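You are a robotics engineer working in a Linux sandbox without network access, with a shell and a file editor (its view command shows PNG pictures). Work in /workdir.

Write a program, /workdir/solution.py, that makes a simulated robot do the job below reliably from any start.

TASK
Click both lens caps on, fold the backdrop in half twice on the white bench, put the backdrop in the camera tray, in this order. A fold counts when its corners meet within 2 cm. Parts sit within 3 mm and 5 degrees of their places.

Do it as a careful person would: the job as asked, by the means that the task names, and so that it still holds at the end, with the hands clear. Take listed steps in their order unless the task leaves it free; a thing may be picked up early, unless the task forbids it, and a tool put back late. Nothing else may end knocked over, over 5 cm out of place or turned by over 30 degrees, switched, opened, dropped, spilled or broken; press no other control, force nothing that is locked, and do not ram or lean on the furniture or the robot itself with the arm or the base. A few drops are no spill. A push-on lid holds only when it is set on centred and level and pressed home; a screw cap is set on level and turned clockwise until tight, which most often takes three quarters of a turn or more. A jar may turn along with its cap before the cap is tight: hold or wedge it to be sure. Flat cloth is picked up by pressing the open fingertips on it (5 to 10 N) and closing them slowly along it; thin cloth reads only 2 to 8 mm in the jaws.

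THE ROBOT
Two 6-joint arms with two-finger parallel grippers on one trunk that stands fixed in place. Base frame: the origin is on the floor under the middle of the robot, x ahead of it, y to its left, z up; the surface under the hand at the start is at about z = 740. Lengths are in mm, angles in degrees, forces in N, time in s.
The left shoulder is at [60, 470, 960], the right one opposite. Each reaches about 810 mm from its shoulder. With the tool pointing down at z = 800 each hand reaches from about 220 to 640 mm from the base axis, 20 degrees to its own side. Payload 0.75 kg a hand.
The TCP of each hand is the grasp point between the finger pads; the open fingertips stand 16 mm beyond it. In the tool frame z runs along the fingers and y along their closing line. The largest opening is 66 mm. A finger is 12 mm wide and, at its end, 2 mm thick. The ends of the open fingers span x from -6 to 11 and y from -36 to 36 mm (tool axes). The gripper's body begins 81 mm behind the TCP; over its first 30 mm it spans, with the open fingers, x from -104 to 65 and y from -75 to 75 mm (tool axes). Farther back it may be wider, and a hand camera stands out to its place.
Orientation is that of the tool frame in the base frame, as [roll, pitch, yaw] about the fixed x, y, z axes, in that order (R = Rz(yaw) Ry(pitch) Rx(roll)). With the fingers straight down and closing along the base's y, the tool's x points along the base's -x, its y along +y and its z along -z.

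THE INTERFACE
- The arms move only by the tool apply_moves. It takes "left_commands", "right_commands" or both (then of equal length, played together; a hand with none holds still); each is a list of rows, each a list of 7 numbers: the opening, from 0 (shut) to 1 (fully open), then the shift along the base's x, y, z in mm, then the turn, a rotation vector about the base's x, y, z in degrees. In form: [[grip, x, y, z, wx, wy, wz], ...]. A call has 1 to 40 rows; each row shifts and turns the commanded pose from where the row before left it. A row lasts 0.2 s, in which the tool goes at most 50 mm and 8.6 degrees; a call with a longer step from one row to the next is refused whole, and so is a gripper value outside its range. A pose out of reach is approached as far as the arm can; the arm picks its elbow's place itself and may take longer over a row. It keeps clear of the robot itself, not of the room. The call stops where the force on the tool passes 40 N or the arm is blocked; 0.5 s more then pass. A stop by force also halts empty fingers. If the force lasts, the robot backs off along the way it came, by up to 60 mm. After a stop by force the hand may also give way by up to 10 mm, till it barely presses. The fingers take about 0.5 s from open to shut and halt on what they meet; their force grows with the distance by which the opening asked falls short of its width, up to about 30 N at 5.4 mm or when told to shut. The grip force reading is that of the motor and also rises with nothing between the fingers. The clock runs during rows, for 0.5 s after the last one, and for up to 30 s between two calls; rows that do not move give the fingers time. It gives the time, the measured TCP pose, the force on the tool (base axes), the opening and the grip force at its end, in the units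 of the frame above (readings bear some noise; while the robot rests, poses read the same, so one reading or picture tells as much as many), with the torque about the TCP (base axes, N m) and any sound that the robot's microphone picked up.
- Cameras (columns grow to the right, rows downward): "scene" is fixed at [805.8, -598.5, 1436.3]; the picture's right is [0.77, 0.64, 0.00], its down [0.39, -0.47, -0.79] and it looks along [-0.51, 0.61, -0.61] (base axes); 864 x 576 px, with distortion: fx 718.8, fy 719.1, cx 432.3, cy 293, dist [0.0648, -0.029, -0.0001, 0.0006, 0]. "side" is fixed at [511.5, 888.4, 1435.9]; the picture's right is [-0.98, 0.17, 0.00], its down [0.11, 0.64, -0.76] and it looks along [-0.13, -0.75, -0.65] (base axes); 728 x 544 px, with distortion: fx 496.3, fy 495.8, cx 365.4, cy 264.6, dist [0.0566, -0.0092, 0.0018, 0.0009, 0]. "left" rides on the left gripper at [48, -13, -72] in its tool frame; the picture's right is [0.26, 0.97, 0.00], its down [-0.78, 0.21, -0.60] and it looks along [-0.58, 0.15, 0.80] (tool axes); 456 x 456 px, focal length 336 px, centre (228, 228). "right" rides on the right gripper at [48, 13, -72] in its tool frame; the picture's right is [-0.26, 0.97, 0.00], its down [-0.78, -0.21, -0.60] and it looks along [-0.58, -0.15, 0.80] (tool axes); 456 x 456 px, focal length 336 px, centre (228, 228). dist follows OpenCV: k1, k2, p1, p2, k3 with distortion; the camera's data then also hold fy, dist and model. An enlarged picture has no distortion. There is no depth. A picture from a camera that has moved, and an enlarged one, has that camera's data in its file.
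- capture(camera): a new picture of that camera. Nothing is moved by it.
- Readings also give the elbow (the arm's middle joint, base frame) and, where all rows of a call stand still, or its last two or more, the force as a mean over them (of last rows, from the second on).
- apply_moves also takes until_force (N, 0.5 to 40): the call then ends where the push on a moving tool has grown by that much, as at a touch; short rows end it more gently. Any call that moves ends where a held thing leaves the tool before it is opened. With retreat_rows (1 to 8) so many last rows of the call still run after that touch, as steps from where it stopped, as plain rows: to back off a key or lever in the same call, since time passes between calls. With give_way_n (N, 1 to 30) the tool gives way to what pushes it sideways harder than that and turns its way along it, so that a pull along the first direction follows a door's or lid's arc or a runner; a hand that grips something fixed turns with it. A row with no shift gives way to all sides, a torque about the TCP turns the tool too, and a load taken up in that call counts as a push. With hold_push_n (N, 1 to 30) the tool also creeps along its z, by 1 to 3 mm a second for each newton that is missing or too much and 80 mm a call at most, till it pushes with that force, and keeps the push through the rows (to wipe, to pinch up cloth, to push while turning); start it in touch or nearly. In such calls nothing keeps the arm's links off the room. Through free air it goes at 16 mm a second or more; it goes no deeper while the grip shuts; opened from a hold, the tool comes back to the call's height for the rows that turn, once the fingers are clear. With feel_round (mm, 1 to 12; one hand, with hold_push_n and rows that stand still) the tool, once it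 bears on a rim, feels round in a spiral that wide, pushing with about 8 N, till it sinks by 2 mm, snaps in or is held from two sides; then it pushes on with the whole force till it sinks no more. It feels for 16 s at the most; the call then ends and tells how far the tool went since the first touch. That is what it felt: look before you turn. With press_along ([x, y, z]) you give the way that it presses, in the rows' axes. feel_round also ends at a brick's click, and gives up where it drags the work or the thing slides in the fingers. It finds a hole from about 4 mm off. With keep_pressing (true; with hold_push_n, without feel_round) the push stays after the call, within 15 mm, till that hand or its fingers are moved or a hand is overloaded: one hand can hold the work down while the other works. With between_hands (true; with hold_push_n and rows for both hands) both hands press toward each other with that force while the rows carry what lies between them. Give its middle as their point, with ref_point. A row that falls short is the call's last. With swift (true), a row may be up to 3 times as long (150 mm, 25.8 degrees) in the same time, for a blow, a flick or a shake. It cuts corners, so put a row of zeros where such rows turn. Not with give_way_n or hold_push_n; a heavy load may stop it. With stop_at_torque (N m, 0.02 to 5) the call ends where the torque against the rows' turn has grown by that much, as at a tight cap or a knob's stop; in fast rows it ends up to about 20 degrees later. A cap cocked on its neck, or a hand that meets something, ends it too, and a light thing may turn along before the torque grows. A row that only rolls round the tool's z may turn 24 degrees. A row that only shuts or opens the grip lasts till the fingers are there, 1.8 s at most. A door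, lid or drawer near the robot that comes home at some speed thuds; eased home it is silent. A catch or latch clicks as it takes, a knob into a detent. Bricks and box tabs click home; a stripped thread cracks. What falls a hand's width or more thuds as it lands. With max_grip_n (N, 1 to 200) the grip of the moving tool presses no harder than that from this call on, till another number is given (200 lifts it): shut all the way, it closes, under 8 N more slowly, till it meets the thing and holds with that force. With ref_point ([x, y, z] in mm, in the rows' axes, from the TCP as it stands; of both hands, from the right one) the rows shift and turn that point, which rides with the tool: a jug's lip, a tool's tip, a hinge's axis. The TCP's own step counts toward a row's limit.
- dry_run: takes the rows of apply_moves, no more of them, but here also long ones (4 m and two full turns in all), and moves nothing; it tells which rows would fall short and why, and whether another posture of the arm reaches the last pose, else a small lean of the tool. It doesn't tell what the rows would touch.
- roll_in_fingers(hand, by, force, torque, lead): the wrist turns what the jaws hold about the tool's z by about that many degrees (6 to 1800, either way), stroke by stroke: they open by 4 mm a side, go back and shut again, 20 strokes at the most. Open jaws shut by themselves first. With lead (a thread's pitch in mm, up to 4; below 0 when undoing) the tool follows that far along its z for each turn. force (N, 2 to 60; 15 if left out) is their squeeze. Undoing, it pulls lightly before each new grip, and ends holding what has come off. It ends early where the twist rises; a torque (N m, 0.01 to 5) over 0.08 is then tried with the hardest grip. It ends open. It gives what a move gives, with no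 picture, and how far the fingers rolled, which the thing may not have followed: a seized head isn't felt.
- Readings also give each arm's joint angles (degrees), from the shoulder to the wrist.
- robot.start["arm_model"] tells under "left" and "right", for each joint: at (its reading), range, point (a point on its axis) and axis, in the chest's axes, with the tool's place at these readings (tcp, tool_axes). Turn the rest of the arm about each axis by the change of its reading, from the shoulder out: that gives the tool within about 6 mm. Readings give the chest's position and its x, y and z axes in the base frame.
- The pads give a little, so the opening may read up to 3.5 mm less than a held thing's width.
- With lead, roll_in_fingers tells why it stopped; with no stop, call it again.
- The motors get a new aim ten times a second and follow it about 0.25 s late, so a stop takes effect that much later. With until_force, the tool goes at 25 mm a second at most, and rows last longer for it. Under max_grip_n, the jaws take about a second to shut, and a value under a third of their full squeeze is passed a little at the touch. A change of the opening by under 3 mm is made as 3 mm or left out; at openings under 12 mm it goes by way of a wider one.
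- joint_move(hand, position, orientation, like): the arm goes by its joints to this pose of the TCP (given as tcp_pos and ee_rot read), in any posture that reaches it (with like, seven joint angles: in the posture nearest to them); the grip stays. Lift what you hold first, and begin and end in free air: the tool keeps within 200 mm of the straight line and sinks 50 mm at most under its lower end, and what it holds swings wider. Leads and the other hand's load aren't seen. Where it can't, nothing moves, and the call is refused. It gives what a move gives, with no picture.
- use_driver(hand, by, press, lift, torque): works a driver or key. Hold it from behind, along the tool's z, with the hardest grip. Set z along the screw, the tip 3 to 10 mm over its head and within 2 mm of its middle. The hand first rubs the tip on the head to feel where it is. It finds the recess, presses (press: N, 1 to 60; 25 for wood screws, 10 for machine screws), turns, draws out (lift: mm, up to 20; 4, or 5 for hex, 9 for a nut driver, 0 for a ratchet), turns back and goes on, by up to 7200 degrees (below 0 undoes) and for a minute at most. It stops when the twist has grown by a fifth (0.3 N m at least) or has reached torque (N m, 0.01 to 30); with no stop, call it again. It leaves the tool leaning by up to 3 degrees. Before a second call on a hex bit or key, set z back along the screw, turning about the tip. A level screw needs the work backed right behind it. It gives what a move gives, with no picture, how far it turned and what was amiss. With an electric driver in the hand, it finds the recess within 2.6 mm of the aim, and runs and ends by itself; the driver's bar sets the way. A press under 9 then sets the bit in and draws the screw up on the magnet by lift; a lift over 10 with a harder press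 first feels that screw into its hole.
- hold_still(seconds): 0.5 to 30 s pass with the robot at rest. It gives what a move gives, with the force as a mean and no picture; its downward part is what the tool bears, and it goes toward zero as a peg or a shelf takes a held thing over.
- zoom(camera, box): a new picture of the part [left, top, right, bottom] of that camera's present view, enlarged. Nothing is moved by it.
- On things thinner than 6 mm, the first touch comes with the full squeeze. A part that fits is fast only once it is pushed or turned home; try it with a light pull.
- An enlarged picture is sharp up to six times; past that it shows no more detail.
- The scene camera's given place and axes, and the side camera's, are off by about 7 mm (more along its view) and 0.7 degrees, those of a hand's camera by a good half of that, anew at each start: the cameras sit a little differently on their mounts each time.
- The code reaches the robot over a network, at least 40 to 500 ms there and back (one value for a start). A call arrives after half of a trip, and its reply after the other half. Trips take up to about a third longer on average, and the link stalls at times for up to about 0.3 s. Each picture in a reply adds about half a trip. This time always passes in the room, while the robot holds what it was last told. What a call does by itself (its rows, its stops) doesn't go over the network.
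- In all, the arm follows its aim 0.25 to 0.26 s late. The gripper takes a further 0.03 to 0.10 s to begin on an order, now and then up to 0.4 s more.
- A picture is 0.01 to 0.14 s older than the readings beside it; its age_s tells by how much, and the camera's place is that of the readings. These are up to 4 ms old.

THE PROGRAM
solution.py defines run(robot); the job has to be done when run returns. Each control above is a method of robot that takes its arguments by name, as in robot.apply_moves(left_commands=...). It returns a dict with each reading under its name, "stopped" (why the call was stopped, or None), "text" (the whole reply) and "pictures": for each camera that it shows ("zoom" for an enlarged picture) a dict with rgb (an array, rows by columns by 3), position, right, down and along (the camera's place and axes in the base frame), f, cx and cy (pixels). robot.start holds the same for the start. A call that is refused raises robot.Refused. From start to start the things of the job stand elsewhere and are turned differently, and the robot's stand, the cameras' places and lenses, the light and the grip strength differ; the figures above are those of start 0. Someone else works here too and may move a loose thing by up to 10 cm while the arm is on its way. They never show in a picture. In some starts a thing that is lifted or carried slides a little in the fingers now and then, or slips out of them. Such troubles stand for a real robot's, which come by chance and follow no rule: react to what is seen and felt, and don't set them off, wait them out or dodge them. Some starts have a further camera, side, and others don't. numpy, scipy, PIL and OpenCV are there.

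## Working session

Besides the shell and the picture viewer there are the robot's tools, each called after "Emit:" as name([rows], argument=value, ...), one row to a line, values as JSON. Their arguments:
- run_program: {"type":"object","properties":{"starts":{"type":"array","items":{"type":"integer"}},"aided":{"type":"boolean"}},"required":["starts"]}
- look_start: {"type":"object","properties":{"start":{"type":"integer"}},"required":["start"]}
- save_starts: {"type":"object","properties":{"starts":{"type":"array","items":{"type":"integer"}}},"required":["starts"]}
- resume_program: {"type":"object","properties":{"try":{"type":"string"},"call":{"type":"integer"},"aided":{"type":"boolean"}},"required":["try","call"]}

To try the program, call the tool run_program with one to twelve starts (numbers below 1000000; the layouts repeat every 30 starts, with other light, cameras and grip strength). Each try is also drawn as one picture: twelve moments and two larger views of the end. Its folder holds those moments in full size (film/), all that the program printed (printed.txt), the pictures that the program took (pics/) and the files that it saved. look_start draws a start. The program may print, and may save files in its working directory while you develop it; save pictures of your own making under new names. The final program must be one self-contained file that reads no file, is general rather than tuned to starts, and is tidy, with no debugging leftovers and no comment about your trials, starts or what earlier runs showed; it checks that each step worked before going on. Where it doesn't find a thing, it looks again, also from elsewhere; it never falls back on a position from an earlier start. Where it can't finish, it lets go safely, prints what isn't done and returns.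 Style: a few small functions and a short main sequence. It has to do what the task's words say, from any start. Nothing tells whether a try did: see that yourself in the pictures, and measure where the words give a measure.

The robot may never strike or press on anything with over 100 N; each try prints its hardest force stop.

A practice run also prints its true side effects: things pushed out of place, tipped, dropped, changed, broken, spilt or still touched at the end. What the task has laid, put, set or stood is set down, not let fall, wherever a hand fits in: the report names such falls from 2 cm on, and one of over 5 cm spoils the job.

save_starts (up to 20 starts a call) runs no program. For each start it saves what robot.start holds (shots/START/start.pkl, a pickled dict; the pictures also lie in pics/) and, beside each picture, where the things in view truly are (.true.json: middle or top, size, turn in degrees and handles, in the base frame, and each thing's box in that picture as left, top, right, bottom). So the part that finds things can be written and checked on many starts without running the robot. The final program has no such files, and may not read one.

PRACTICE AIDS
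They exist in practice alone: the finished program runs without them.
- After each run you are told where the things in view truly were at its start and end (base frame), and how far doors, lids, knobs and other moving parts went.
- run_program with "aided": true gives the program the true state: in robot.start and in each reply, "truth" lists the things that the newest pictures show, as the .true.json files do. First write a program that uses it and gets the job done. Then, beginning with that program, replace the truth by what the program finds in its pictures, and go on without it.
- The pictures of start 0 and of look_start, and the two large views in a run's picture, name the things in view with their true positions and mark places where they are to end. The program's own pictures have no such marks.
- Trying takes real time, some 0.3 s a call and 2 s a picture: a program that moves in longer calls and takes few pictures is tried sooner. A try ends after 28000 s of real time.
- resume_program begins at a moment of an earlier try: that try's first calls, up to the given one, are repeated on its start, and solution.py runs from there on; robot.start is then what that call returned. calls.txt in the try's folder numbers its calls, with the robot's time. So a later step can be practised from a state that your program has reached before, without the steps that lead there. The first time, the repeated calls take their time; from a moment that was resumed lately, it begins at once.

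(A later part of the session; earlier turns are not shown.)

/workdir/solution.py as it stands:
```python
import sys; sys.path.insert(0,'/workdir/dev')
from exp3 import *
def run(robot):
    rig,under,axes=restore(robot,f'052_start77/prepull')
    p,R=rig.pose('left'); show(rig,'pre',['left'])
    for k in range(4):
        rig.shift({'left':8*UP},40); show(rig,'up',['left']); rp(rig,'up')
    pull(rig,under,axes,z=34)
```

```bash
cd /workdir; sed -n 460,900p dev/sol.py
```

```text
def search(rig, find, count):
    """Look over the bench with the hand cameras, from one place after another, till so many things are found."""
    found = []
    for x, y, yaw in ((330, 250, 0), (330, 130, 0), (430, 300, 0), (380, 170, 50), (400, 350, -50)):
        rig.move({h: Pose(np.array([x, SIGN[h] * y, BENCH + 240]), down(SIGN[h] * yaw, -10)) for h in HANDS},
                 speed=200, opening=OPENING)
        for hand in HANDS[::-1]:
            found += [p for p in find(rig.view(hand)) if nearest(found, p, 30) is None]
            if len(found) >= count:
                return found
    return found


def locate_lenses(rig):
    """The hand that is to cap the lenses, and their places as that hand sees them, the nearer one first."""
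    lenses = sorted(search(rig, find_lenses, 2), key=lambda p: p[0])
    if len(lenses) != 2:
        raise Trouble("the two lenses were not found")
    hand = min(HANDS, key=lambda h: norm(rig.arms[h].shoulder - lenses[0]))
    for i, lens in enumerate(lenses):
        rig.move({hand: Pose(lens + 35 * UP, down())})
        seen = nearest(find_lenses(close_up(rig, hand, lens, 35)), lens, 20)
        lenses[i] = lens if seen is None else seen
    return hand, lenses


def pick_cap(rig, hand, lenses):
    """Take a loose cap from the bench; where it stood, or None if the hand came up empty."""
    def loose(view):
        return [p for p in find_caps(view) if nearest(lenses, p, 450) is not None]

    caps = search(rig, loose, 1)
    if not caps:
        raise Trouble("no loose lens cap was found")
    cap = min(caps, key=lambda p: norm(p - lenses[0]))
    rig.move({hand: Pose(cap + [-10, 0, 150], down())})
    view = rig.view(hand)
    others = [view.onto(c[::4], BENCH + 8) for c in contours(green(view) | red(view))]
    cap = nearest(loose(view), cap, 120)
    if cap is None:
        return None
    R = down(cap_yaw(cap, [p for points in others for p in points if norm(p - cap) > 35], lenses))
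    rig.move({hand: [Pose(at(cap, GLASS + 40), R), Pose(at(cap, BENCH + 35), R)]}, speed=100)
    cap = nearest(find_caps(close_up(rig, hand, cap, 40)), cap, 15)
    if cap is not None:
        lower(rig, {hand: Pose(at(cap, BENCH + 3), R)}, (20, 12, 0), speed=20)
        rig.grip([hand], 0, rows=4)
    rise(rig, [hand], GLASS + 50)
    return Pose(at(cap, BENCH + 3), R) if cap is not None and holds_cap(rig, hand) else None


def holds_cap(rig, hand):
    return abs(rig.arms[hand].width - 2 * CAP_RADIUS) < 4


def slide_on(rig, hand, lens):
    """Lower the held cap over a lens; true once it is centred and has passed the rim."""
    rig.move({hand: Pose(lens + 50 * UP, down())}, speed=100)
    lower(rig, {hand: Pose(lens, down())}, (32,))
    tips = rig.pose(hand).p
    top = nearest(find_caps(close_up(rig, hand, tips + 10 * UP, 35), tips[2] + 10, 5.0), tips, 15)
    if top is None:
        return False
    goal = lens + CAP_HEIGHT * UP - (top - tips)
    for height, play in ((17, 10), (9, 10), (2, 2.5), (-9, 3)):
        rig.move({hand: Pose(goal + height * UP, down())}, 30, onward=True)
        if norm((rig.pose(hand).p - goal)[:2]) > play:
            return False
    return rig.pose(hand).p[2] < goal[2] - 5


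def press_cap(rig, hand, lens):
    """Set the held cap on a lens and press it home; true if it clicked."""
    for _ in range(4):
        if holds_cap(rig, hand) and slide_on(rig, hand, lens):
            rig.play({hand: [np.zeros(7)] * 8}, hold_push_n=22, feel_round=2)
            return "snap" in rig.reply["text"]
    return False


def cap_lenses(rig):
    hand, lenses = locate_lenses(rig)
    for lens in lenses:
        for _ in range(4):
            place = pick_cap(rig, hand, lenses)
            clicked = place is not None and press_cap(rig, hand, lens)
            if not clicked and holds_cap(rig, hand):
                rise(rig, [hand], GLASS + 50)
                rig.move({hand: [Pose(at(place.p, GLASS + 45), place.R), Pose(place.p + 20 * UP, place.R)]}, speed=100)
                lower(rig, {hand: place}, (10, -2), speed=20)
            rig.grip([hand], 56, rows=2)
            rise(rig, [hand], GLASS + 50, speed=60)
            if clicked and nearest(find_caps(close_up(rig, hand, lens, 40), GLASS + 2, 4.0), lens, 4) is not None:
                break
        else:
            raise Trouble("a lens cap would not click on")


# ---------------------------------------------------------------- backdrop

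WIDTH, DEPTH = 400.0, 338.0                 # the backdrop drawn taut
PACKET = np.array([192.0, 165.0] * 2)       # its sides when folded twice
WORK = np.array([455.0, 25.0, CLOTH])       # the part of the bench that both hands reach
DIAGONALS = np.array([[-1, 1, 0], [-1, -1, 0], [1, -1, 0], [1, 1, 0]])
FLAT = WORK + DIAGONALS * [DEPTH / 2, WIDTH / 2, 0]
SLANT = -6.0                                # of the first fold, so that the left hand reaches its far end
# Laying the hanging cloth down: ahead of the place of release, height, speed, tilts of the hands.
LAY = ((90, 190, 80, (15, 0)), (205, 175, 80, (40, 35)), (190, 155, 40, (45, 32)),
       (120, 125, 80, (50, 30)), (25, 45, 80, (55, 30)), (0, 25, 80, (55, 30)))
# Turning the strip's left half over like a page: share of the way, ahead, height, roll, tilt, yaw.
PAGE = ((0.12, 40, 62, 45, 62, 0), (0.30, 110, 89, 80, 71, 0), (0.50, 150, 98, 110, 75, -5),
        (0.72, 130, 86, 140, 75, -15), (0.87, 80, 60, 160, 68, -22), (0.925, 30, 40, 165, 60, -25))
# Steering the page's corner home: how far ahead and left it is to reach, and from how far ahead it shows.
MATCH = (((19, 7, 0), 5), ((19, 7, 0), 5), ((8, -4, 0), 5), ((10, 0, 0), -15))


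def tilted(yaw, tilt, roll=90):
    """Fingers tilted toward yaw and rolled about their length; at 90 one is above the other."""
    return rot(yaw * UP) @ rot([0, -tilt, 0]) @ down(roll)


def outline_near(view, point, radius):
    """The plainly seen points of the cloth's outline round a point."""
    covered = hidden(view)
    points = np.concatenate([view.onto(c[~covered[c[:, 1], c[:, 0]]], point[2]) for c in contours(green(view))]
                            + [np.zeros((0, 3))])
    return points[norm(points - point) < radius]


def find_edge(view, guess):
    """The point of the cloth's edge that is level with a guess; None unless plainly seen."""
    points = outline_near(view, guess.p, 40) - guess.p
    along = np.cross(UP, guess.out)
    if len(points) < 15:
        return None
    slope, offset = np.polyfit(points @ along, points @ guess.out, 1)
    return Corner(guess.p + offset * guess.out, unit(guess.out - slope * along))


def farthest(points, way, otherwise):
    return points[np.argmax(points @ way)] if len(points) else otherwise


def cloth_corners(rig):
    """The cloth's corners, anticlockwise from the near left one."""
    for back, aside in ((120, 185), (60, 280), (150, 90)):
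        rig.move({h: Pose(WORK + [-back, SIGN[h] * aside, 230], down(0, -12)) for h in HANDS}, 200, OPENING)
        views = {camera: rig.view(camera) for camera in CAMERAS}
        outline = cloth_outline(views.values())
        if outline is not None:
            return [find_corner(views[hand], corner, 25, 30) or corner
                    for corner, hand in zip(outer_corners(outline), ("left", "right", "right", "left"))]
    raise Trouble("the backdrop was not found")


def sides(corners):
    return np.array([norm(a.p - b.p) for a, b in zip(corners, corners[1:] + corners[:1])])


def touch(rig, goals, opening, depth):
    """Set the fingertips down at the goals, softly, and lean on them by depth."""
    rig.move({h: Pose(g.p + 25 * UP, g.R) for h, g in goals.items()}, 80, opening)
    for height, speed in ((18, 30), (9, 30), (-depth, 18)):
        rig.move({h: Pose(g.p + height * UP, g.R) for h, g in goals.items()}, speed, onward=True)


def shut(rig, hands):
    if not rig.grip(hands, 0, rows=6):
        rig.grip(hands, 0, rows=4)


def holds_cloth(rig, hand):
    return rig.arms[hand].opening == 0 and rig.arms[hand].width > 1.0


def draw_apart(rig, corners, pair):
    """Press on two opposite corners with the shut fingertips and draw them apart till the cloth is taut."""
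    pair = dict(zip(HANDS, pair))
    starts = {h: rig.leaned(h, corners[i].p - 32 * corners[i].out, down()) for h, i in pair.items()}
    rig.move({h: Pose(g.p + 70 * UP, g.R) for h, g in starts.items()}, opening=0)
    touch(rig, starts, 0, 3)
    pull = unit(FLAT[pair["left"]] - FLAT[pair["right"]])
    ends = {h: FLAT[i] - 32 * unit(DIAGONALS[i]) + 15 * SIGN[h] * pull for h, i in pair.items()}
    rig.move({h: rig.leaned(h, at(p, rig.pose(h).p[2]), down()) for h, p in ends.items()}, 70, onward=True)
    rise(rig, HANDS, BENCH + 70)


def smooth(rig):
    """Draw the backdrop out flat; its corners."""
    corners = cloth_corners(rig)
    for _ in range(3):
        for pair in ((0, 2), (3, 1)):
            draw_apart(rig, corners, pair)
            corners = cloth_corners(rig)
        if all(sides(corners) > 0.945 * np.array([WIDTH, DEPTH, WIDTH, DEPTH])):
            return corners
    raise Trouble("the backdrop could not be drawn flat")


def pinch_edges(rig, edges):
    """Pinch the cloth up just inside a point of its edge with each hand, closing along that edge."""
    for attempt in range(3):
        def grips(height):
            return {h: Pose(e.p - (16 + 2 * attempt) * e.out + height * UP, down(bearing(-e.out))) for h, e in edges.items()}

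        rig.move(grips(70), opening=OPENING)
        edges = {h: Corner((find_edge(rig.view(h), e) or e).p, e.out) for h, e in edges.items()}
        touch(rig, grips(0), 48, 6 + 2 * attempt)
        shut(rig, list(edges))
        rise(rig, list(edges), BENCH + 40, speed=60)
        edges = {h: e for h, e in edges.items() if not holds_cloth(rig, h)}
        if not edges:
            return
    raise Trouble("the backdrop could not be pinched up")


def fold_first(rig, corners):
    """Lift the flat cloth by its middle line and lay it down doubled; both hands keep hold of the crease."""
    c = [corner.p for corner in corners]
    pinch_edges(rig, {h: Corner((near + far) / 2, SIGN[h] * unit(np.cross(UP, far - near)))
                      for h, near, far in zip(HANDS, c[:2], c[:1:-1])})
    rise(rig, HANDS, BENCH + 190, 80)
    turn = rot(SLANT * UP)
    for ahead, height, speed, tilts in LAY:
        rig.move({h: rig.leaned(h, WORK + [-20, 6, height - 1] + turn @ [ahead, SIGN[h] * (WIDTH / 2 - 11), 0],
                                turn @ rot([0, -tilt, 0]) @ down(-SIGN[h] * 90)) for h, tilt in zip(HANDS, tilts)}, speed)
        if not all(holds_cloth(rig, h) for h in HANDS):
            raise Trouble("the backdrop slipped during the first fold")


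def stroke(rig, end, way):
    """Stroke the cloth out toward a corner with the right hand, to take out its wrinkles."""
    end = rig.leaned("right", at(end, BENCH + 3), down(100))
    start = Pose(end.p - 44 * way, end.R)
    rig.move({"right": Pose(start.p + 80 * UP, start.R)}, opening=0)
    touch(rig, {"right": start}, 0, 3)
    rig.shift({"right": end.p - start.p}, 40)
    rise(rig, ["right"], BENCH + 80)


def watch(rig, corner):
    """Put the right hand where its camera looks at the corner, clear of the cloth that is turned over."""
    rig.move({"right": rig.leaned("right", corner + [30, -105, 150], down(100, 5))}, opening=OPENING)


def lower_corner(rig, guess):
    """Where the strip's two right corners lie together; they are stroked out if they don't."""
    for _ in range(3):
        watch(rig, guess.p)
        corner = find_corner(close_up(rig, "right", guess.p, 70), guess, 22)
        if corner is not None:
            return corner.p
        stroke(rig, guess.p - 15 * guess.out, unit(at(guess.p - rig.pose("left").p, 0)))
    raise Trouble("the corners of the first fold do not meet")


def overhang(rig, under, axes, least):
    """How far the upper half reaches ahead and to the left of the corner under it; it shows from least ahead."""
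    middle = under + axes @ [20, 20, 0]
    points = outline_near(close_up(rig, "right", middle, 70), middle, 65)
    ahead, left, _ = ((points - under) @ axes).T
    if not any(ahead > least):
        raise Trouble("the free corner of the second fold was not seen")
    end = left[ahead > max(least, ahead.max() - 19)].min()
    return np.array([ahead[left < end + 22].max(), end, 0])


def match_corners(rig, under, axes):
    """Steer the held half till its free corner lies on the one under it, as the right hand's camera sees them."""
    ahead, left, _ = axes.T
    stroke(rig, under + axes @ (overhang(rig, under, axes, 7) + [-11, 32, 0]), ahead)
    watch(rig, under)
    under = farthest(outline_near(close_up(rig, "right", under, 70), under, 35), 0.4 * ahead - left, under)
    for aim, least in MATCH:
        gap = np.minimum(aim - overhang(rig, under, axes, least), 0)
        if norm(gap) > 4:
            p, R = rig.pose("left")
            goal = {"left": Pose(at(p + axes @ gap - 0.65 * gap[0] * left, BENCH + 24), R)}
            rig.move(goal, 40, onward=True)
            rig.settle(goal, within=3, tries=1)


def fold_second(rig):
    """Let go with the right hand, and carry the left end of the crease over to where it was."""
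    start, end = (at(rig.pose(h).p, CLOTH + 1) for h in HANDS)
    left = unit(start - end)
    ahead = np.cross(left, UP)
    rig.grip(["right"], 30, rows=2)
    rise(rig, ["right"], BENCH + 140)
    under = lower_corner(rig, Corner(end + 138 * ahead - left, unit(ahead - left)))
    for share, out, height, roll, tilt, yaw in PAGE:
        p = at(start + share * (end - start) + out * ahead, BENCH + height)
        rig.move({"left": Pose(p, tilted(bearing(ahead) + yaw, tilt, -90 - roll))}, 100)
        if not holds_cloth(rig, "left"):
            raise Trouble("the backdrop slipped during the second fold")
    match_corners(rig, under, np.c_[ahead, left, UP])
    rig.grip(["left"], 18, rows=3)
    p, R = rig.pose("left")
    rig.move({"left": [Pose(p - 45 * R[:, 2], R), Pose(p - 45 * R[:, 2] + 80 * UP, R)]}, 80)


def packet_corners(rig):
    """The folded cloth's corners, and the right hand's view of it."""
    for ahead, aside, yaw in ((-5, -215, 70), (-120, -150, 20), (-60, -100, 70)):
        rig.move({"right": Pose(WORK + [ahead, aside, 240], down(yaw, -5))}, opening=OPENING)
        view = rig.view("right")
        outline = cloth_outline([view], BENCH + 5)
        if outline is not None:
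            return outer_corners(outline), view
    raise Trouble("the folded backdrop was not found")


def is_packet(corners):
    """Whether an outline with these corners is a quarter of the backdrop, with no layer standing out."""
    return all(abs(sides(corners) - PACKET) < 25)


def fold_backdrop(rig):
    fold_first(rig, smooth(rig))
    fold_second(rig)
    rig.swing("left", Pose(WORK + [-75, 125, 230], down(-30)), (0, 80, 0))
    if not is_packet(packet_corners(rig)[0]):
        raise Trouble("the folds came out uneven")


# ---------------------------------------------------------------- tray

TRAY, RIM = 260.0, BENCH + 35.0
SKEW = 12.0                                 # of the scooping fingers from square to the crease
# Working the lower finger in under the packet: inward, and along its crease.
SLICES = ((18, 10), (20, 60), (18, -50))
# Drawing the packet over the rim: the hand's way past the tray's middle, its height and tilt.
DRAW = ((-305, 62, 50), (-197, 70, 46), (-127, 68, 45), (-67, 62, 45), (-17, 50, 45), (23, 40, 38), (50, 29, 32))


def find_tray(view, fingers):
    """The middle of a dark square of the tray's size, and the direction of its left side."""
    dark = (view.rgb.max(axis=2) < 0.66) & ~ndimage.binary_dilation(fingers, iterations=4)
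    for pixels in contours(ndimage.binary_opening(dark, iterations=3)):
        middle, size, yaw = cv2.minAreaRect(np.float32(view.onto(pixels, RIM)[:, :2]))
        if max(abs(np.array(size) - TRAY)) < 25:
            return Corner(at(middle, BENCH), heading((yaw + 45) % 90 + 45))
    return None


def locate_tray(rig):
    """The tray and the left hand's view of it."""
    for x, y, yaw in ((400, 405, 0), (420, 340, 30), (380, 500, -20), (380, 250, 0)):
        rig.move({"left": Pose(np.array([x, y, BENCH + 300]), down(yaw, -15))}, 200, OPENING)
        view = rig.view("left")
        tray = find_tray(view, rig.fingers["left"])
        if tray is not None:
            return tray, view
    raise Trouble("the camera tray was not found")


def scoop(rig):
    """Take all the packet's layers by their crease; how far the hand is from the packet's middle along it."""
    for _ in range(3):
        corners, view = packet_corners(rig)
        along = unit(corners[0].p - corners[3].p)
        way = np.cross(UP, along)
        guess = Corner(corners[3].p + 65 * along, -way)
        R = tilted(bearing(way) + SKEW, 56)
        start = Pose(at((find_edge(view, guess) or guess).p - 12 * way + 14 * heading(bearing(way) + SKEW), BENCH + 20), R)
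        rig.move({"right": Pose(WORK + [-125, -355, 250], down())})
        rig.move({"left": Pose(start.p + 70 * UP, R)}, opening=44)
        touch(rig, {"left": start}, 44, 2)
        ease = max(rig.pose("left").p[2] - start.p[2], 0)
        for i, (inward, aside) in enumerate(SLICES):
            rig.shift({"left": inward * way + aside * along + ease * UP * (i == 0)}, 40)
        shut(rig, ["left"])
        if rig.arms["left"].width > 2.7:
            return (rig.pose("left").p - corners[3].p) @ along - PACKET[1] / 2
        rig.grip(["left"], 44, rows=3)
        rig.move({"left": [Pose(start.p - 15 * way + height * UP, R) for height in (5, 150)]}, 60)
    raise Trouble("the folded backdrop could not be picked up")


def draw_into(rig, tray, aside):
    """Draw the held packet low over the bench and the rim, so that it trails flat, and let go."""
    yaw = bearing(-tray.out) + SKEW
    lane = tray.p + (aside - 5) * np.cross(UP, tray.out)
    for past, height, tilt in DRAW:
        rig.move({"left": Pose(lane + past * tray.out + height * UP, tilted(yaw, tilt))}, 60)
        if not holds_cloth(rig, "left"):
            raise Trouble("the backdrop slipped on the way to the tray")
    rig.grip(["left"], 50, rows=3)
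    p = rig.pose("left").p + 8 * tray.out + 3 * UP
    rig.move({"left": [Pose(p, tilted(yaw, 25)), Pose(p, tilted(yaw - 10, 15)), Pose(p + 130 * UP, tilted(yaw - 15, 15))]}, 60, 56)


def stow(rig):
    tray, _ = locate_tray(rig)
    draw_into(rig, tray, scoop(rig))
    tray, view = locate_tray(rig)
    outline = cloth_outline([view], BENCH + 8)
    if outline is None or abs((outline - tray.p) @ rot(bearing(tray.out) * UP))[:, :2].max() > TRAY / 2:
        raise Trouble("the backdrop does not lie inside the tray")
    if not is_packet(outer_corners(outline)):
        raise Trouble("the folds shifted on the way to the tray")


# ---------------------------------------------------------------- the job

STEPS = ((calibrate, "calibrating"), (cap_lenses, "capping the lenses"),
         (fold_backdrop, "folding the backdrop"), (stow, "putting the backdrop in the tray"))


def let_go(rig):
    """Lower whatever is held onto what lies below, open the fingers and lift the hands clear."""
    for hand in HANDS:
        if rig.arms[hand].opening == 0 and rig.arms[hand].width > 1.0:
            p, R = rig.pose(hand)
            rig.move({hand: Pose(at(p, BENCH + 5), R)}, 25, until_force=12)
        rig.grip([hand], 50, rows=3)
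        rise(rig, [hand], BENCH + 200)


def run(robot):
    rig = Rig(robot)
    for number, (step, _) in enumerate(STEPS):
        try:
            step(rig)
        except (Trouble, robot.Refused) as trouble:
            print(f"Stopped because {trouble}. Not done: {', '.join(name for _, name in STEPS[number:])}.")
            let_go(rig)
            return
    print("The lens caps are on, and the backdrop lies folded in the camera tray.")
```

```bash
cd /workdir; cp dev/sol_048.py solution.py; cat dev/wrap.py; cat dev/exp3.py; cat dev/g.sh dev/over.sh
```

```text
import sol, pickle, os
from sol import *
np.set_printoptions(precision=1,suppress=True,linewidth=220)
V={}; G={}
_f=None
def log(*a):
    global _f
    if _f is None: _f=open('log.txt','a')
    print(*a,file=_f,flush=True)
def last(rig): return getattr(rig,'reply',rig.robot.start)
def show(rig,tag,hs=HANDS):
    r=last(rig)
    for h in hs:
        a=rig.arms[h]; p=rig.pose(h)
        log(f"{r['t']:6.1f} {tag:9s} {h[0]} p{p.p} lag{a.tcp.p-a.aim.p} F{a.force} w{a.width}", *[l[:150] for l in r['text'].split('\n') if not l.startswith(('t:','left_','right_','chest','left joints','right joints','stops so'))])
def truth(rig,name): return [t for t in last(rig).get('truth',[]) if t['name']==name]
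def T(rig):
    for th in truth(rig,'backdrop'): return np.array(th['own_corners'])
def rp(rig,tag,th=-6):
    c=T(rig)
    if c is not None: log('REP',tag,int(max(norm(a-b) for a in c for b in c).round()),((c-(c[1]+c[2])/2)@rot(th*UP))[:,:2].round().astype(int).tolist(),'at',c[2].astype(int).tolist())
def img(v): return np.ascontiguousarray((np.clip(v.rgb,0,1.15)[...,::-1]*220).astype(np.uint8))
_n=[0]
def save(name,v,pts=()):
    im=img(v); _n[0]+=1
    for p in pts: cv2.drawMarker(im,tuple(int(round(x)) for x in np.clip(p if len(p)==2 else v.project(p),-999,9999)),(255,0,255),0,12)
    cv2.imwrite(f'p{_n[0]:02d}_{name}.png',im)
def snap(rig,tag,at_=(450,30,760),rad=300,cams=('scene',)):
    for c in cams:
        if not hasattr(rig,'whole'): rig.whole={}
        if c not in rig.whole: rig.errors.setdefault(c,np.zeros(12)); rig.whole[c]=rig.view(c)
        save(tag,rig.view(c,rig.box(rig.whole[c],np.array(at_,float),rad)))
class Count:
    def __init__(s,robot,n=0): s._r=robot; s.n=n; s.start=robot.start; s.Refused=robot.Refused
    def __getattr__(s,k):
        f=getattr(s._r,k)
        def g(**kw):
            s.n+=1; r=f(**kw)
            extra=[l[:130] for l in r['text'].split('\n') if r.get('stopped') and 'stop' in l and not l.startswith('stops so') or 'out of reach' in l or 'heard' in l]
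            if extra or r.get('stopped'): log(f"EVENT call {s.n} t {r.get('t')}", r.get('stopped'), *extra)
            return r
        return g
def start_no(): return int(os.getcwd().split('start')[-1].split('_')[0])
def check(name,rig,*extra):
    d={k:v for k,v in rig.__dict__.items() if k not in('robot',)}
    pickle.dump((rig.robot.n,d,extra),open(name+'.pkl','wb')); log('CHECK',name,rig.robot.n,'t',last(rig)['t'])
def restore(robot,path):
    n,d,extra=pickle.load(open('/workdir/runs/'+path+'.pkl','rb')); rig=Rig.__new__(Rig); rig.__dict__.update(d); rig.robot=Count(robot,n); G['rig']=rig; return (rig,)+tuple(extra)
def after(name):
    def deco(hook):
        f=getattr(sol,name)
        def g(*a,**k):
            r=f(*a,**k); hook(r,*a,**k); return r
        setattr(sol,name,g); return hook
    return deco
@after('adjust')
def _(r,sights,tips,marks): log('ADJ',{c:sum(v.camera==c for v,_,_ in sights) for c in CAMERAS},'gap med/max',np.median(r[2]).round(1),r[2].max().round(1))
@after('cloth_corners')
def _(r,rig):
    c=T(rig); log('FOUR',sides(r).round(), '' if c is None else (np.array([x.p for x in r])-c)[:,:2].round().astype(int).tolist())
@after('outline_near')
def _(r,view,*a): G['view']=view
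@after('farthest')
def _(r,*a): pass
@after('shut')
def _(r,rig,hands): show(rig,'shut',hands)
@after('pick_cap')
def _(r,rig,hand,lenses): log('PICK',r is not None,rig.arms[hand].width)
@after('press_cap')
def _(r,rig,hand,lens): log('PRESS',r)
@after('match_corners')
def _(r,rig,*a): rp(rig,'matched'); show(rig,'matched',['left'])
@after('fold_first')
def _(r,rig,*a):
    c=T(rig)
    if c is not None: log('PAIR',(c[0]-c[3])[:2],(c[1]-c[2])[:2])
@after('fold_second')
def _(r,rig,*a): rp(rig,'folded'); snap(rig,'folded',(480,-70,745),170)
@after('stroke')
def _(r,rig,*a): rp(rig,'stroked')
@after('touch')
def _(r,rig,goals,*a): show(rig,'touch',list(goals))
@after('find_tray')
def _(r,view,f): log('TRAY',r and (r.p[:2],r.out[:2]))
@after('packet_corners')
def _(r,rig): save('packet',r[1],[c.p for c in r[0]]); log('PACKET',sides(r[0]).round())
@after('scoop')
def _(r,rig): rp(rig,'scooped'); log('W',rig.arms['left'].width,'aside',round(r))
@after('draw_into')
def _(r,rig,*a): rp(rig,'end',0); snap(rig,'end',(465,405,750),170)
@after('is_packet')
def _(r,c): log('ISPACKET',r,sides(c).round())
@after('locate_tray')
def _(r,rig): save('tray',r[1])
@after('locate_lenses')
def _(r,rig): log('LENSES',r[0],np.array(r[1]).round(1).tolist())
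def caps(rig): return [t['centre']+[t.get('tilt')] for t in truth(rig,'lens cap')]
@after('pick_cap')
def _(r,rig,*a): log('CAPS',caps(rig),'t',last(rig)['t'])
def full(robot,rig=None,first=0):
    rig=G['rig']=rig or Rig(Count(robot))
    names=['cal','capped','page','stowed']
    for n,(step,name) in enumerate(STEPS):
        if n<first: continue
        try: step(rig)
        except (Trouble,robot.Refused) as e:
            log('TROUBLE',name,e); snap(rig,'trouble'); sol.let_go(rig); return
        check(names[n],rig)
        if n==1: log('CAPS',caps(rig)); snap(rig,'capped',(480,-250,780),170)
    log('DONE')
@after('smooth')
def _(r,rig): check('flat',rig,r)
@after('fold_first')
def _(r,rig,*a): check('lay1',rig)
@after('overhang')
def _(r,rig,under,axes,least):
    c=T(rig); save('over',G['view'],[under,under+axes@r]); a=rig.arms['left']
    log('OVER',r[:2].round(),'' if c is None else ((c-c[2])@axes)[[0,3,1],:2].round().astype(int).tolist(),'hand',((rig.pose('left').p-under)@axes).round())
@after('fold_first')
def _(r,rig,*a):
    pass
_mv=Rig.move
def mv(rig,goals,*a,**k):
    r=_mv(rig,goals,*a,**k)
    if G.get('trace'):
        c=T(rig); p=rig.pose('left').p
        log('MV',p.round(),'w',rig.arms['left'].width,'' if c is None else (c-p).round().astype(int).tolist(),'' if c is None else 'U%d'%round((c[0]+c[3]-c[1]-c[2])[1]/2))
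        if G.get('film'): snap(rig,'draw',at(p,760)-[0,70,0],170)
    return r
Rig.move=mv
_di=sol.draw_into
def di(*a):
    G['trace']=True; _di(*a); G['trace']=False
sol.draw_into=di
_pl=Rig.play
def pl(rig,rows,**k):
    r=_pl(rig,rows,**k)
    if G.get('captrace'):
        a=rig.arms['right']; p=rig.pose('right'); t=rig.reply['text']
        near=sorted(caps(rig),key=lambda c:norm(np.array(c[:3])-p.p))[:1]
        log('PL',rig.robot.n,rig.reply['t'],p.p,'tilt',(rotvec(p.R@down().T))[:2],'lag',a.tcp.p-a.aim.p,'F',a.force,'w',a.width,near,*([l[:200] for l in t.split('\n') if not l.startswith(('t:','left_','right_','chest','left joints','right joints','stops so'))] if k else []))
    return r
Rig.play=pl
_pc=sol.press_cap
def pc(*a):
    G['captrace']=True; r=_pc(*a); G['captrace']=False; return r
sol.press_cap=pc
@after('find_caps')
def _(r,view,*a):
    if G.get('captrace'): log('TOP',r)
_lc=sol.lower_corner
def lc(rig,guess):
    G['lc']=guess; r=_lc(rig,guess); G['lc']=None; return r
sol.lower_corner=lc
@after('find_corner')
def _(r,view,*a):
    if G.get('lc'):
        save('low',view,[G['lc'].p]+([r.p] if r else [])); c=T(G['rig'])
        log('LOW',r and (r.p-G['lc'].p)[:2].round(), '' if c is None else (c[1:3]-G['lc'].p).round().tolist())
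_st=sol.stroke
def st(rig,*a): rp(rig,'prestroke'); _st(rig,*a)
sol.stroke=st
@after('slide_on')
def _(r,rig,*a): log('SLIDE',r)
from wrap import *
def pair(rig,tag):
    c=T(rig); log('PAIR',tag,(c[0]-c[3])[:2],(c[1]-c[2])[:2],'rel hands',(c[[0,3]]-rig.pose('left').p).round().tolist(),(c[[1,2]]-rig.pose('right').p).round().tolist(),[a.width for a in rig.arms.values()])
def lay(rig,film=False):
    turn = rot(SLANT * UP)
    for ahead, height, speed, tilts in LAY:
        rig.move({h: rig.leaned(h, WORK + [-20, 6, height - 1] + turn @ [ahead, SIGN[h] * (WIDTH / 2 - 11), 0],
                                turn @ rot([0, -tilt, 0]) @ down(-SIGN[h] * 90)) for h, tilt in zip(HANDS, tilts)}, speed)
        if film: snap(rig,'lay',(520,20,800),260); pair(rig,'lay')
def relay(robot,path):
    rig,=restore(robot,path)
    snap(rig,'strip',(520,20,750),260); pair(rig,'before')
    for h in HANDS: save(h,rig.view(h))
    turn = rot(SLANT * UP)
    rig.move({h: rig.leaned(h, WORK + [-20, 6, 189] + turn @ [60, SIGN[h] * (WIDTH / 2 - 11), 0], turn @ down(-SIGN[h] * 90)) for h in HANDS}, 80)
    snap(rig,'hang',(520,20,800),260); pair(rig,'hang')
    for h in HANDS: save(h,rig.view(h))
    lay(rig,True)

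def hand_snap(rig,tag):
    snap(rig,tag,at(rig.pose('left').p,750),70,[c for c in ('scene','side') if c in rig.size])
def servo_film(rig,under,axes):
    ahead, left, _ = axes.T
    stroke(rig, under + axes @ (sol.overhang(rig, under, axes, 7) + [-11, 32, 0]), ahead)
    watch(rig, under)
    under = farthest(outline_near(close_up(rig, "right", under, 70), under, 35), 0.4 * ahead - left, under)
    check('prepull',rig,under,axes)
    pull(rig,under,axes)
def pull(rig,under,axes,z=24,first=None):
    ahead, left, _ = axes.T
    rp(rig,'pre'); hand_snap(rig,'pre')
    if first:
        p,R=rig.pose('left'); rig.move({'left':Pose(at(p,BENCH+first),R)},40,onward=True); rp(rig,'up'); show(rig,'up',['left'])
    for aim, least in MATCH:
        gap = np.minimum(aim - sol.overhang(rig, under, axes, least), 0)
        if norm(gap) > 4:
            p, R = rig.pose("left")
            goal = {"left": Pose(at(p + axes @ gap - 0.65 * gap[0] * left, BENCH + z), R)}
            rig.move(goal, 40, onward=True)
            rig.settle(goal, within=3, tries=1)
            rp(rig,'pulled'); hand_snap(rig,'pulled'); show(rig,'pulled',['left'])
#!/bin/bash
# g.sh run pattern [width]: compact grep of logs
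for d in $(ls -dv /workdir/runs/$1_start*); do echo -n "${d##*start}: "; grep -E "$2" $d/log.txt | tr -s ' ' | sed 's/\. /,/g; s/\.\]/]/g; s/\[ /[/g; s/\.0\b//g; s/, /,/g' | cut -c1-${3:-200} | tr '\n' "${4:- }"; echo; done
for d in $(ls -dv /workdir/runs/$1_start*); do echo -n "${d##*start}: "; grep -E '^(OVER|REP (prestroke|stroked|folded|end))' $d/log.txt | tr -s ' ' | sed -E 's/REP (p|s|f|e)[a-z]* ([0-9]+) \[\[([-0-9, ]*)\], \[[-0-9, ]*\], \[[-0-9, ]*\], \[([-0-9, ]*)\]\] at.*/\U\1\2(\3|\4)/; s/OVER //; s/ hand.*//; s/\. ?/ /g; s/, /,/g; s/,\[[-0-9,]*\]\]/]/; s/\[ /[/g; s/ \]/]/g; s/ \[\[/(/; s/\],\[/|/; s/\]\]/)/' | tail -n +${2:-3} | tr '\n' ' '; echo; done
```

```bash
cd /workdir; cat dev/dbg.py; cat runs/053_start77/log.txt | cut -c1-220 | tail -40
```

```text
import sys,time,pickle,os
from core import *
np.set_printoptions(precision=1,suppress=True,linewidth=220)
_f=None
def log(*a):
    global _f
    if _f is None: _f=open('log.txt','a')
    print(*a,file=_f,flush=True)
def show(rig,tag,hs=HANDS):
    r=getattr(rig,'reply',rig.robot.start)
    for h in hs:
        a=rig.arms[h]; p=rig.pose(h)
        log(f"{r['t']:6.1f} {tag:9s} {h[0]} p{p.p} z{np.degrees(p.R[:2,2])} lag{a.tcp.p-a.aim.p} F{a.force} w{a.width}", *[l[:150] for l in [l for l in r['text'].split('\n') if not l.startswith(('t:','left_','right_','chest','left joints','right joints','stops so'))]])
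def truth(rig,name):
    r=getattr(rig,'reply',rig.robot.start)
    return [t for t in r.get('truth',[]) if t['name']==name]
def cloth(rig,tag=''):
    for th in truth(rig,'backdrop'):
        c=np.array(th['own_corners']); log('   cloth',tag,str(c.astype(int).tolist()).replace(' ',''),'open',th['lies_open'],'top',th['top_z'],'sides',norm(c-np.roll(c,1,0)).round(), {k:v for k,v in th.items() if k not in('name','own_corners','corners','lies_open','top_z','box','centre')} or ''); return c
def img(v): return np.ascontiguousarray((np.clip(v.rgb,0,1.15)[...,::-1]*220).astype(np.uint8))
def save(name,v,pts=()):
    im=img(v)
    for p in pts: cv2.drawMarker(im,tuple(int(round(x)) for x in np.clip(p if len(p)==2 else v.project(p),-999,9999)),(255,0,255),0,12)
    cv2.imwrite(name+'.png',im)
class Count:
    def __init__(s,robot,n=0): s._r=robot; s.n=n; s.start=robot.start; s.Refused=robot.Refused
    def __getattr__(s,k):
        f=getattr(s._r,k)
        def g(**kw): s.n+=1; return f(**kw)
        return g
def start_no(): return int(os.getcwd().split('start')[-1].split('_')[0])
def check(name,rig,*extra):
    d={k:v for k,v in rig.__dict__.items() if k not in('robot','dbg')}
    pickle.dump((rig.robot.n,d,extra),open(name+'.pkl','wb')); log('CHECK',name,rig.robot.n)
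def restore(robot,path):
    n,d,extra=pickle.load(open('/workdir/runs/'+path+'.pkl','rb')); rig=Rig.__new__(Rig); rig.__dict__.update(d); rig.robot=Count(robot,n); return (rig,)+tuple(extra)
_n=[0]
def snap(rig,tag,cams=('scene',),at_=(420,30,830),rad=300):
    _n[0]+=1
    for c in cams:
        if c in HANDS: v=rig.view(c)
        else:
            if not hasattr(rig,'whole'): rig.whole={}
            if c not in rig.whole: rig.errors.setdefault(c,np.zeros(12)); rig.whole[c]=rig.view(c)
            v=rig.view(c,rig.box(rig.whole[c],np.array(at_,float),rad))
        save(f's{_n[0]:02d}_{tag}_{c[:2]}',v)
    cloth(rig,tag)
 198.9 pre       l p[ 455.6 -124.3  757.2] lag[  3.8   5.2 -20. ] F[ 3.9 -5.7 -4.4] w2.4
 200.9 up        l p[ 454.  -123.9  756.3] lag[  2.3   5.6 -28.7] F[  5.7 -11.8  -8.9] w2.4
REP up 58 [[43, 30], [0, 3], [0, -3], [44, 36]] at [557, -179, 744]
 202.1 up        l p[ 453.3 -123.4  763.6] lag[  1.7   6.  -29.3] F[  7.7 -14.8  -9.7] w2.4
REP up 56 [[41, 28], [0, 3], [0, -3], [42, 35]] at [557, -179, 744]
 203.2 up        l p[ 453.5 -123.5  770.2] lag[  2.    5.8 -30.4] F[  5.7 -12.1  -8.5] w2.4
REP up 54 [[38, 27], [0, 3], [0, -3], [40, 33]] at [557, -179, 744]
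 204.4 up        l p[ 453.3 -124.2  778.3] lag[  2.    5.  -30.1] F[ 5.2 -8.7 -7.5] w2.4
REP up 51 [[36, 25], [0, 2], [0, -2], [38, 32]] at [557, -179, 744]
REP pre 51 [[36, 25], [0, 2], [0, -2], [38, 32]] at [557, -179, 744]
OVER [39. 27.] [[35, 28], [37, 34], [-1, 5]] hand [-104.   39.   36.]
REP pulled 24 [[14, 5], [0, 3], [0, -3], [19, 12]] at [556, -180, 743]
 209.1 pulled    l p[ 431.3 -128.2  773.8] lag[  2.2   5.3 -28.1] F[  4.8 -15.7  -9.6] w2.4
OVER [21.  7.] [[13, 9], [18, 15], [-1, 6]] hand [-126.   33.   32.]
OVER [21.  7.] [[13, 9], [18, 15], [-1, 6]] hand [-126.   33.   32.]
REP pulled 10 [[-1, -6], [0, 3], [0, -3], [4, 0]] at [556, -180, 743]
 213.0 pulled    l p[ 418.7 -129.8  775.6] lag[  3.2   4.7 -26.7] F[  5.9 -14.8  -8.6] w2.4
OVER [ 8. -2.] [[-2, -3], [4, 3], [-1, 6]] hand [-138.   30.   34.]
```

```bash
cd /workdir; bash dev/over.sh 049 1 | cut -c1-260; bash dev/over.sh 047 1 | cut -c1-260
```

```text
55: [36 30](27,33|37,43) P57(27,31|37,41) S40(21,19|27,28) [30 22](20,22|26,31) [17 8](5,8|12,16) [17 8](5,8|12,16) [8 -1](-5,-3|3,7) F12(-4,-5|4,4) E10(-4,7|0,9) 
60: [31 48](-31,8|34,53) P79(-32,0|33,45) S69(-44,-11|10,33) [12 40](-44,-3|10,40) [8 28](-57,-37|7,29) [8 28](-57,-37|7,29) [2 -4](-57,-39|6,27) F90(-58,-45|6,19) E70(-50,-24|8,16) 
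66: [38 31](30,33|39,39) P56(29,30|38,36) S38(18,14|24,22) [30 18](20,19|26,27) [19 15](5,4|13,14) [14 5](0,-5|9,5) [8 -3](-4,-12|7,2) F23(-6,-17|5,-3) E13(-2,-10|4,-6) 
73: [34 28](19,31|34,44) P55(19,28|34,41) S47(27,27|31,32) [33 25](26,30|31,35) [20 10](9,11|15,18) [20 10](9,11|15,18) [7 -3](-5,-2|2,4) F11(-5,-7|2,0) E5(-2,1|0,1) 
74: [32 22](18,23|33,40) P52(17,20|32,37) S42(23,19|27,28) [30 20](22,22|27,32) [20 10](11,9|16,19) [20 10](11,9|16,19) [9 -1](-3,-5|3,5) F11(-3,-7|4,1) E8(-6,1|-1,6) 
75: 
76: [41 35](32,39|43,49) P65(32,36|43,46) S44(27,24|29,30) [31 24](25,27|29,33) [19 7](11,6|17,15) [19 7](11,6|17,15) [13 -1](3,-1|10,9) F13(4,-4|11,5) E17(6,9|9,12) 
77: [43 35](38,37|45,45) P64(38,33|45,42) S55(41,27|42,33) [43 28](40,30|41,36) [18 5](39,21|41,27) [18 4](39,21|41,27) [11 3](29,13|32,19) F38(29,10|32,16) E39(32,20|32,20) 
78: [36 22](57,47|61,67) P90(46,39|50,58) S80(43,33|46,49) [56 41](52,41|55,58) [17 8](25,15|31,30) [17 8](25,15|31,30) [9 8](14,4|21,20) F29(-4,-17|5,-1) E26(-1,1|5,10) 
79: [33 28](19,31|35,45) P57(18,28|34,42) S52(30,30|32,38) [35 30](30,33|32,41) [20 9](12,9|17,20) [20 9](12,9|17,20) [9 -3](0,-3|6,7) F10(1,-5|6,4) E11(-2,2|4,7) 
80: [36 28](28,29|36,42) P55(27,26|35,39) S47(29,21|31,31) [34 20](29,23|32,34) [17 8](8,9|13,20) [16 8](8,9|13,20) [6 -2](-4,-1|2,10) F13(-4,-5|2,7) E11(-3,5|-1,10) 
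81: [38 32](33,35|38,45) P59(32,32|38,42) S46(28,21|33,29) [35 21](27,23|32,32) [20 10](11,10|17,20) [20 10](11,10|17,20) [6 4](-2,0|5,9) F11(-2,-4|5,5) E13(-1,9|4,11) 
50: [43 30](36,34|44,44) P62(36,31|44,41) S44(25,16|32,27) [32 17](23,20|31,31) [17 11](6,8|14,20) [16 13](6,8|14,20) [6 -2](-8,-10|1,2) F19(-7,-14|2,-2) E7(-3,-4|1,1) 
51: P406(-5,404|-3,397) S392(-7,388|-2,380) [40 40](28,40|41,57) P70(26,36|39,54) S57(30,32|32,42) [36 33](33,34|35,45) [17 9](11,9|15,21) [17 8](11,9|15,21) [7 -5](-1,-5|6,8) F15(-4,-9|4,3) E9(0,0|4,6) 
52: [35 33](28,38|38,44) P58(28,35|37,41) S34(16,14|23,22) [25 18](15,18|21,25) [19 9](6,8|13,15) [19 9](6,8|13,15) [9 0](-6,-7|4,3) F14(-6,-9|4,-1) E8(-6,-2|0,2) 
53: [30 27](22,27|31,33) P46(23,25|31,31) S36(24,21|26,24) [28 20](22,22|24,27) [20 9](12,11|16,16) [20 9](12,11|16,16) [7 -6](-1,-5|3,0) F10(0,-8|4,-2) E5(-2,3|0,4) 
54: [39 38](28,38|41,45) P61(26,35|39,43) S46(27,26|30,30) [36 28](29,29|31,33) [20 7](12,9|16,15) [20 7](12,9|16,15) [5 -1](-5,-4|0,1) F15(-7,-8|-2,-3) E7(-4,1|-2,2) 
55: [37 29](25,30|37,46) P59(25,28|36,44) S43(23,23|26,32) [28 23](23,25|26,35) [17 6](9,8|15,20) [17 6](9,8|15,20) [10 -4](0,-4|7,9) F15(1,-7|8,7) E15(0,13|2,13) 
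56: [34 28](25,29|34,42) P55(24,25|32,39) S43(19,15|24,30) [28 17](19,19|26,34) [18 9](9,8|15,23) [18 8](9,8|15,23) [6 -3](-6,-4|2,10) F15(-7,-7|0,6) E12(-6,6|0,10) 
57: [42 36](30,37|44,46) P63(31,35|45,44) S49(32,30|36,33) [34 29](30,30|33,34) [18 9](11,10|15,16) [18 9](11,10|15,16) [9 -4](-1,-3|6,3) F11(2,-5|8,0) E10(4,-2|8,0) 
58: P406(2,404|5,397) S401(-7,396|-3,382) [33 31](26,34|36,51) P62(24,29|34,46) S42(14,12|22,29) [23 17](16,18|23,35) [17 8](10,8|17,26) [17 8](10,8|17,26) [11 -6](2,-4|12,16) F22(0,-10|10,11) E20(6,-6|12,10) 
59: [46 40](35,43|48,52) P71(35,40|49,50) S46(25,25|30,34) [30 25](24,27|28,36) [17 9](9,10|14,18) [17 8](9,10|14,18) [8 -6](-1,-3|7,7) F13(0,-7|8,4) E9(2,1|7,5) 
60: [33 25](24,28|32,39) P50(24,24|32,35) S43(23,20|28,29) [32 21](24,24|29,32) [19 10](8,9|14,19) [19 10](8,9|14,19) [5 -2](-6,-3|0,6) F11(-5,-5|1,4) E12(-4,10|-2,10) 
61: [30 33](23,32|31,40) P51(22,29|30,37) S40(19,21|24,28) [27 23](20,25|24,32) [18 6](7,8|13,16) [18 6](7,8|13,16) [11 -0](-2,-4|6,6) F12(-2,-7|6,2) E8(-3,0|3,5) 
```

```bash
cd /workdir; grep -E '^(PL|SLIDE|TOP|PRESS|LENSES)' runs/049_start74/log.txt | cut -c1-170 | head -40
```

```text
LENSES right [[460.2, -291.5, 826.5], [528.2, -292.0, 826.6]]
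PL 49 69.7 [ 454.9 -293.1  878.5] tilt [ 0.8 -0.4] lag [-5.4 -0.9  1.7] F [-9.3 -3.8 -1.1] w 39.2 [[453.0, -293.0, 883.0, 1]]
PL 50 71.4 [ 459.4 -291.7  864.2] tilt [ 0.7 -0.6] lag [-1.2 -0.3  5.8] F [1.2 0.1 3.4] w 39.2 [[457.0, -291.0, 869.0, 1]]
TOP [array([ 456.4, -292.5,  875.5])]
PL 53 74.3 [ 458.6 -293.3  843. ] tilt [-0.4  0.9] lag [-5.7 -2.8  1.4] F [-7.7 -4.   2.1] w 39.2 [[457.0, -293.0, 848.0, 1]]
PL 54 75.7 [ 463.1 -291.5  839.4] tilt [-0.3 -0.1] lag [-5.8 -3.3  1.6] F [-8.4 -4.   1. ] w 39.2 [[461.0, -291.0, 844.0, 1]]
PL 55 77.0 [ 466.5 -288.8  834.9] tilt [ 0.3 -0.7] lag [-2.8 -1.4  4.4] F [ 0.3 -1.5  3. ] w 39.2 [[465.0, -288.0, 840.0, 1]]
SLIDE False
PL 56 78.7 [ 452.1 -294.   861.2] tilt [-0.7  1.8] lag [ -7.2  -2.8 -15.7] F [-1.1  0.1 -6.6] w 39.2 [[451.0, -293.0, 866.0, 2]]
PL 57 80.5 [ 457.9 -291.2  859.6] tilt [0.2 0. ] lag [-2.4  0.4  1.2] F [3.7 2.6 2.2] w 39.2 [[456.0, -291.0, 864.0, 0]]
TOP [array([ 455.4, -292.6,  871.2])]
PL 60 83.3 [ 460.9 -291.5  848.6] tilt [ 0.3 -0.1] lag [-4.4 -0.9  3. ] F [-4.3 -1.8  2.4] w 39.2 [[459.0, -291.0, 854.0, 0]]
PL 61 84.7 [ 462.4 -291.4  838.3] tilt [-0.2  0. ] lag [-4.8 -2.   2.5] F [-4.7 -3.   3.1] w 39.2 [[460.0, -291.0, 843.0, 0]]
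PL 62 86.0 [ 464.  -290.2  832.9] tilt [-0.3 -0.2] lag [-3.6 -1.9  3.5] F [-2.4 -1.2  3.3] w 39.2 [[462.0, -289.0, 838.0, 0]]
PL 63 87.6 [ 465.1 -289.   826.1] tilt [-0.1 -0.4] lag [-1.4 -0.7  8.8] F [ 0.5 -0.5 10.4] w 39.2 [[463.0, -288.0, 831.0, 1]]
SLIDE False
PL 64 89.1 [ 452.3 -293.8  860.9] tilt [-0.6  1.8] lag [ -6.9  -2.6 -16. ] F [-0.6  0.9 -5. ] w 39.2 [[451.0, -293.0, 864.0, 3]]
PL 65 90.9 [ 457.4 -292.   858.2] tilt [0.1 0.1] lag [-2.9 -0.3 -0.2] F [4.8 2.5 2.5] w 39.2 [[456.0, -292.0, 861.0, 1]]
TOP [array([ 455. , -293.1,  868.3])]
PL 68 93.5 [ 459.  -292.5  849.7] tilt [0.1 0.3] lag [-6.5 -2.4  1. ] F [-9.1 -3.9  1.4] w 39.2 [[457.0, -292.0, 853.0, 1]]
PL 69 94.8 [ 462.9 -290.7  840.3] tilt [-0.  0.] lag [-6.3 -2.7  0.9] F [-8.9 -5.2  1.3] w 39.2 [[461.0, -290.0, 843.0, 1]]
PL 70 96.1 [ 465.5 -289.6  835.8] tilt [ 0.1 -0.4] lag [-3.6 -1.9  3.3] F [-3.3 -1.8  3. ] w 39.2 [[463.0, -289.0, 839.0, 1]]
SLIDE False
PL 71 97.7 [ 452.3 -293.7  860.7] tilt [-0.7  1.9] lag [ -7.   -2.4 -16.1] F [-2.1  0.6 -5.3] w 39.2 [[451.0, -293.0, 864.0, 3]]
PL 72 99.4 [ 458.1 -291.4  858.7] tilt [0.1 0.2] lag [-2.2  0.2  0.3] F [3.4 2.4 1.7] w 39.2 [[456.0, -291.0, 862.0, 1]]
TOP [array([ 455.2, -292.5,  868.5])]
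PL 75 102.1 [ 461.5 -291.1  851.3] tilt [ 0.2 -0.3] lag [-3.9 -0.5  3. ] F [-3.6 -1.2  2.7] w 39.2 [[460.0, -290.0, 854.0, 1]]
PL 76 103.5 [ 464.4 -289.9  842.1] tilt [ 0.3 -0.6] lag [-2.9  0.   4.3] F [1.  0.4 3.1] w 39.2 [[463.0, -289.0, 845.0, 0]]
PL 77 104.8 [ 462.2 -292.   831.8] tilt [-0.4  0.4] lag [-3.6 -1.6  2.3] F [-2.7 -1.6  2.1] w 39.2 [[460.0, -291.0, 835.0, 1]]
PL 78 106.3 [ 465.5 -290.5  827.8] tilt [-0.1 -0.3] lag [-1.2 -1.5  7.5] F [-0.4 -1.5  9.6] w 39.2 [[463.0, -290.0, 831.0, 1]]
SLIDE False
PRESS False
PL 97 139.8 [ 454.2 -293.8  878.2] tilt [ 0.5 -0.1] lag [-6.  -1.5  1.4] F [-9.8 -3.3 -1.8] w 39.4 [[454.0, -293.0, 882.0, 0]]
PL 98 141.6 [ 459.  -293.5  862.9] tilt [ 0.2 -0.4] lag [-1.5 -2.   4.5] F [0.3 0.9 3.4] w 39.4 [[459.0, -293.0, 867.0, 0]]
TOP [array([ 458. , -294.6,  873.8])]
PL 101 144.4 [ 459.  -291.2  847.1] tilt [-0.1  0.3] lag [-3.8 -2.7  3.9] F [-3.4 -1.1  1.7] w 39.4 [[459.0, -291.0, 851.0, 0]]
PL 102 145.8 [ 461.4 -290.   838.9] tilt [-0.   0.1] lag [-3.6 -2.2  3.2] F [-4.3 -1.8  2.4] w 39.4 [[461.0, -289.0, 843.0, 0]]
PL 103 147.1 [ 463.2 -289.2  834.4] tilt [ 0.2 -0.4] lag [-1.7 -1.1  5. ] F [2.7 1.1 3.7] w 39.4 [[463.0, -289.0, 838.0, 0]]
PL 104 148.6 [ 461.5 -290.4  822.8] tilt [ 0.  -0.2] lag [-1.5 -1.   6.2] F [2.7 2.5 3.4] w 39.4 [[461.0, -290.0, 827.0, 0]]
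SLIDE True
```

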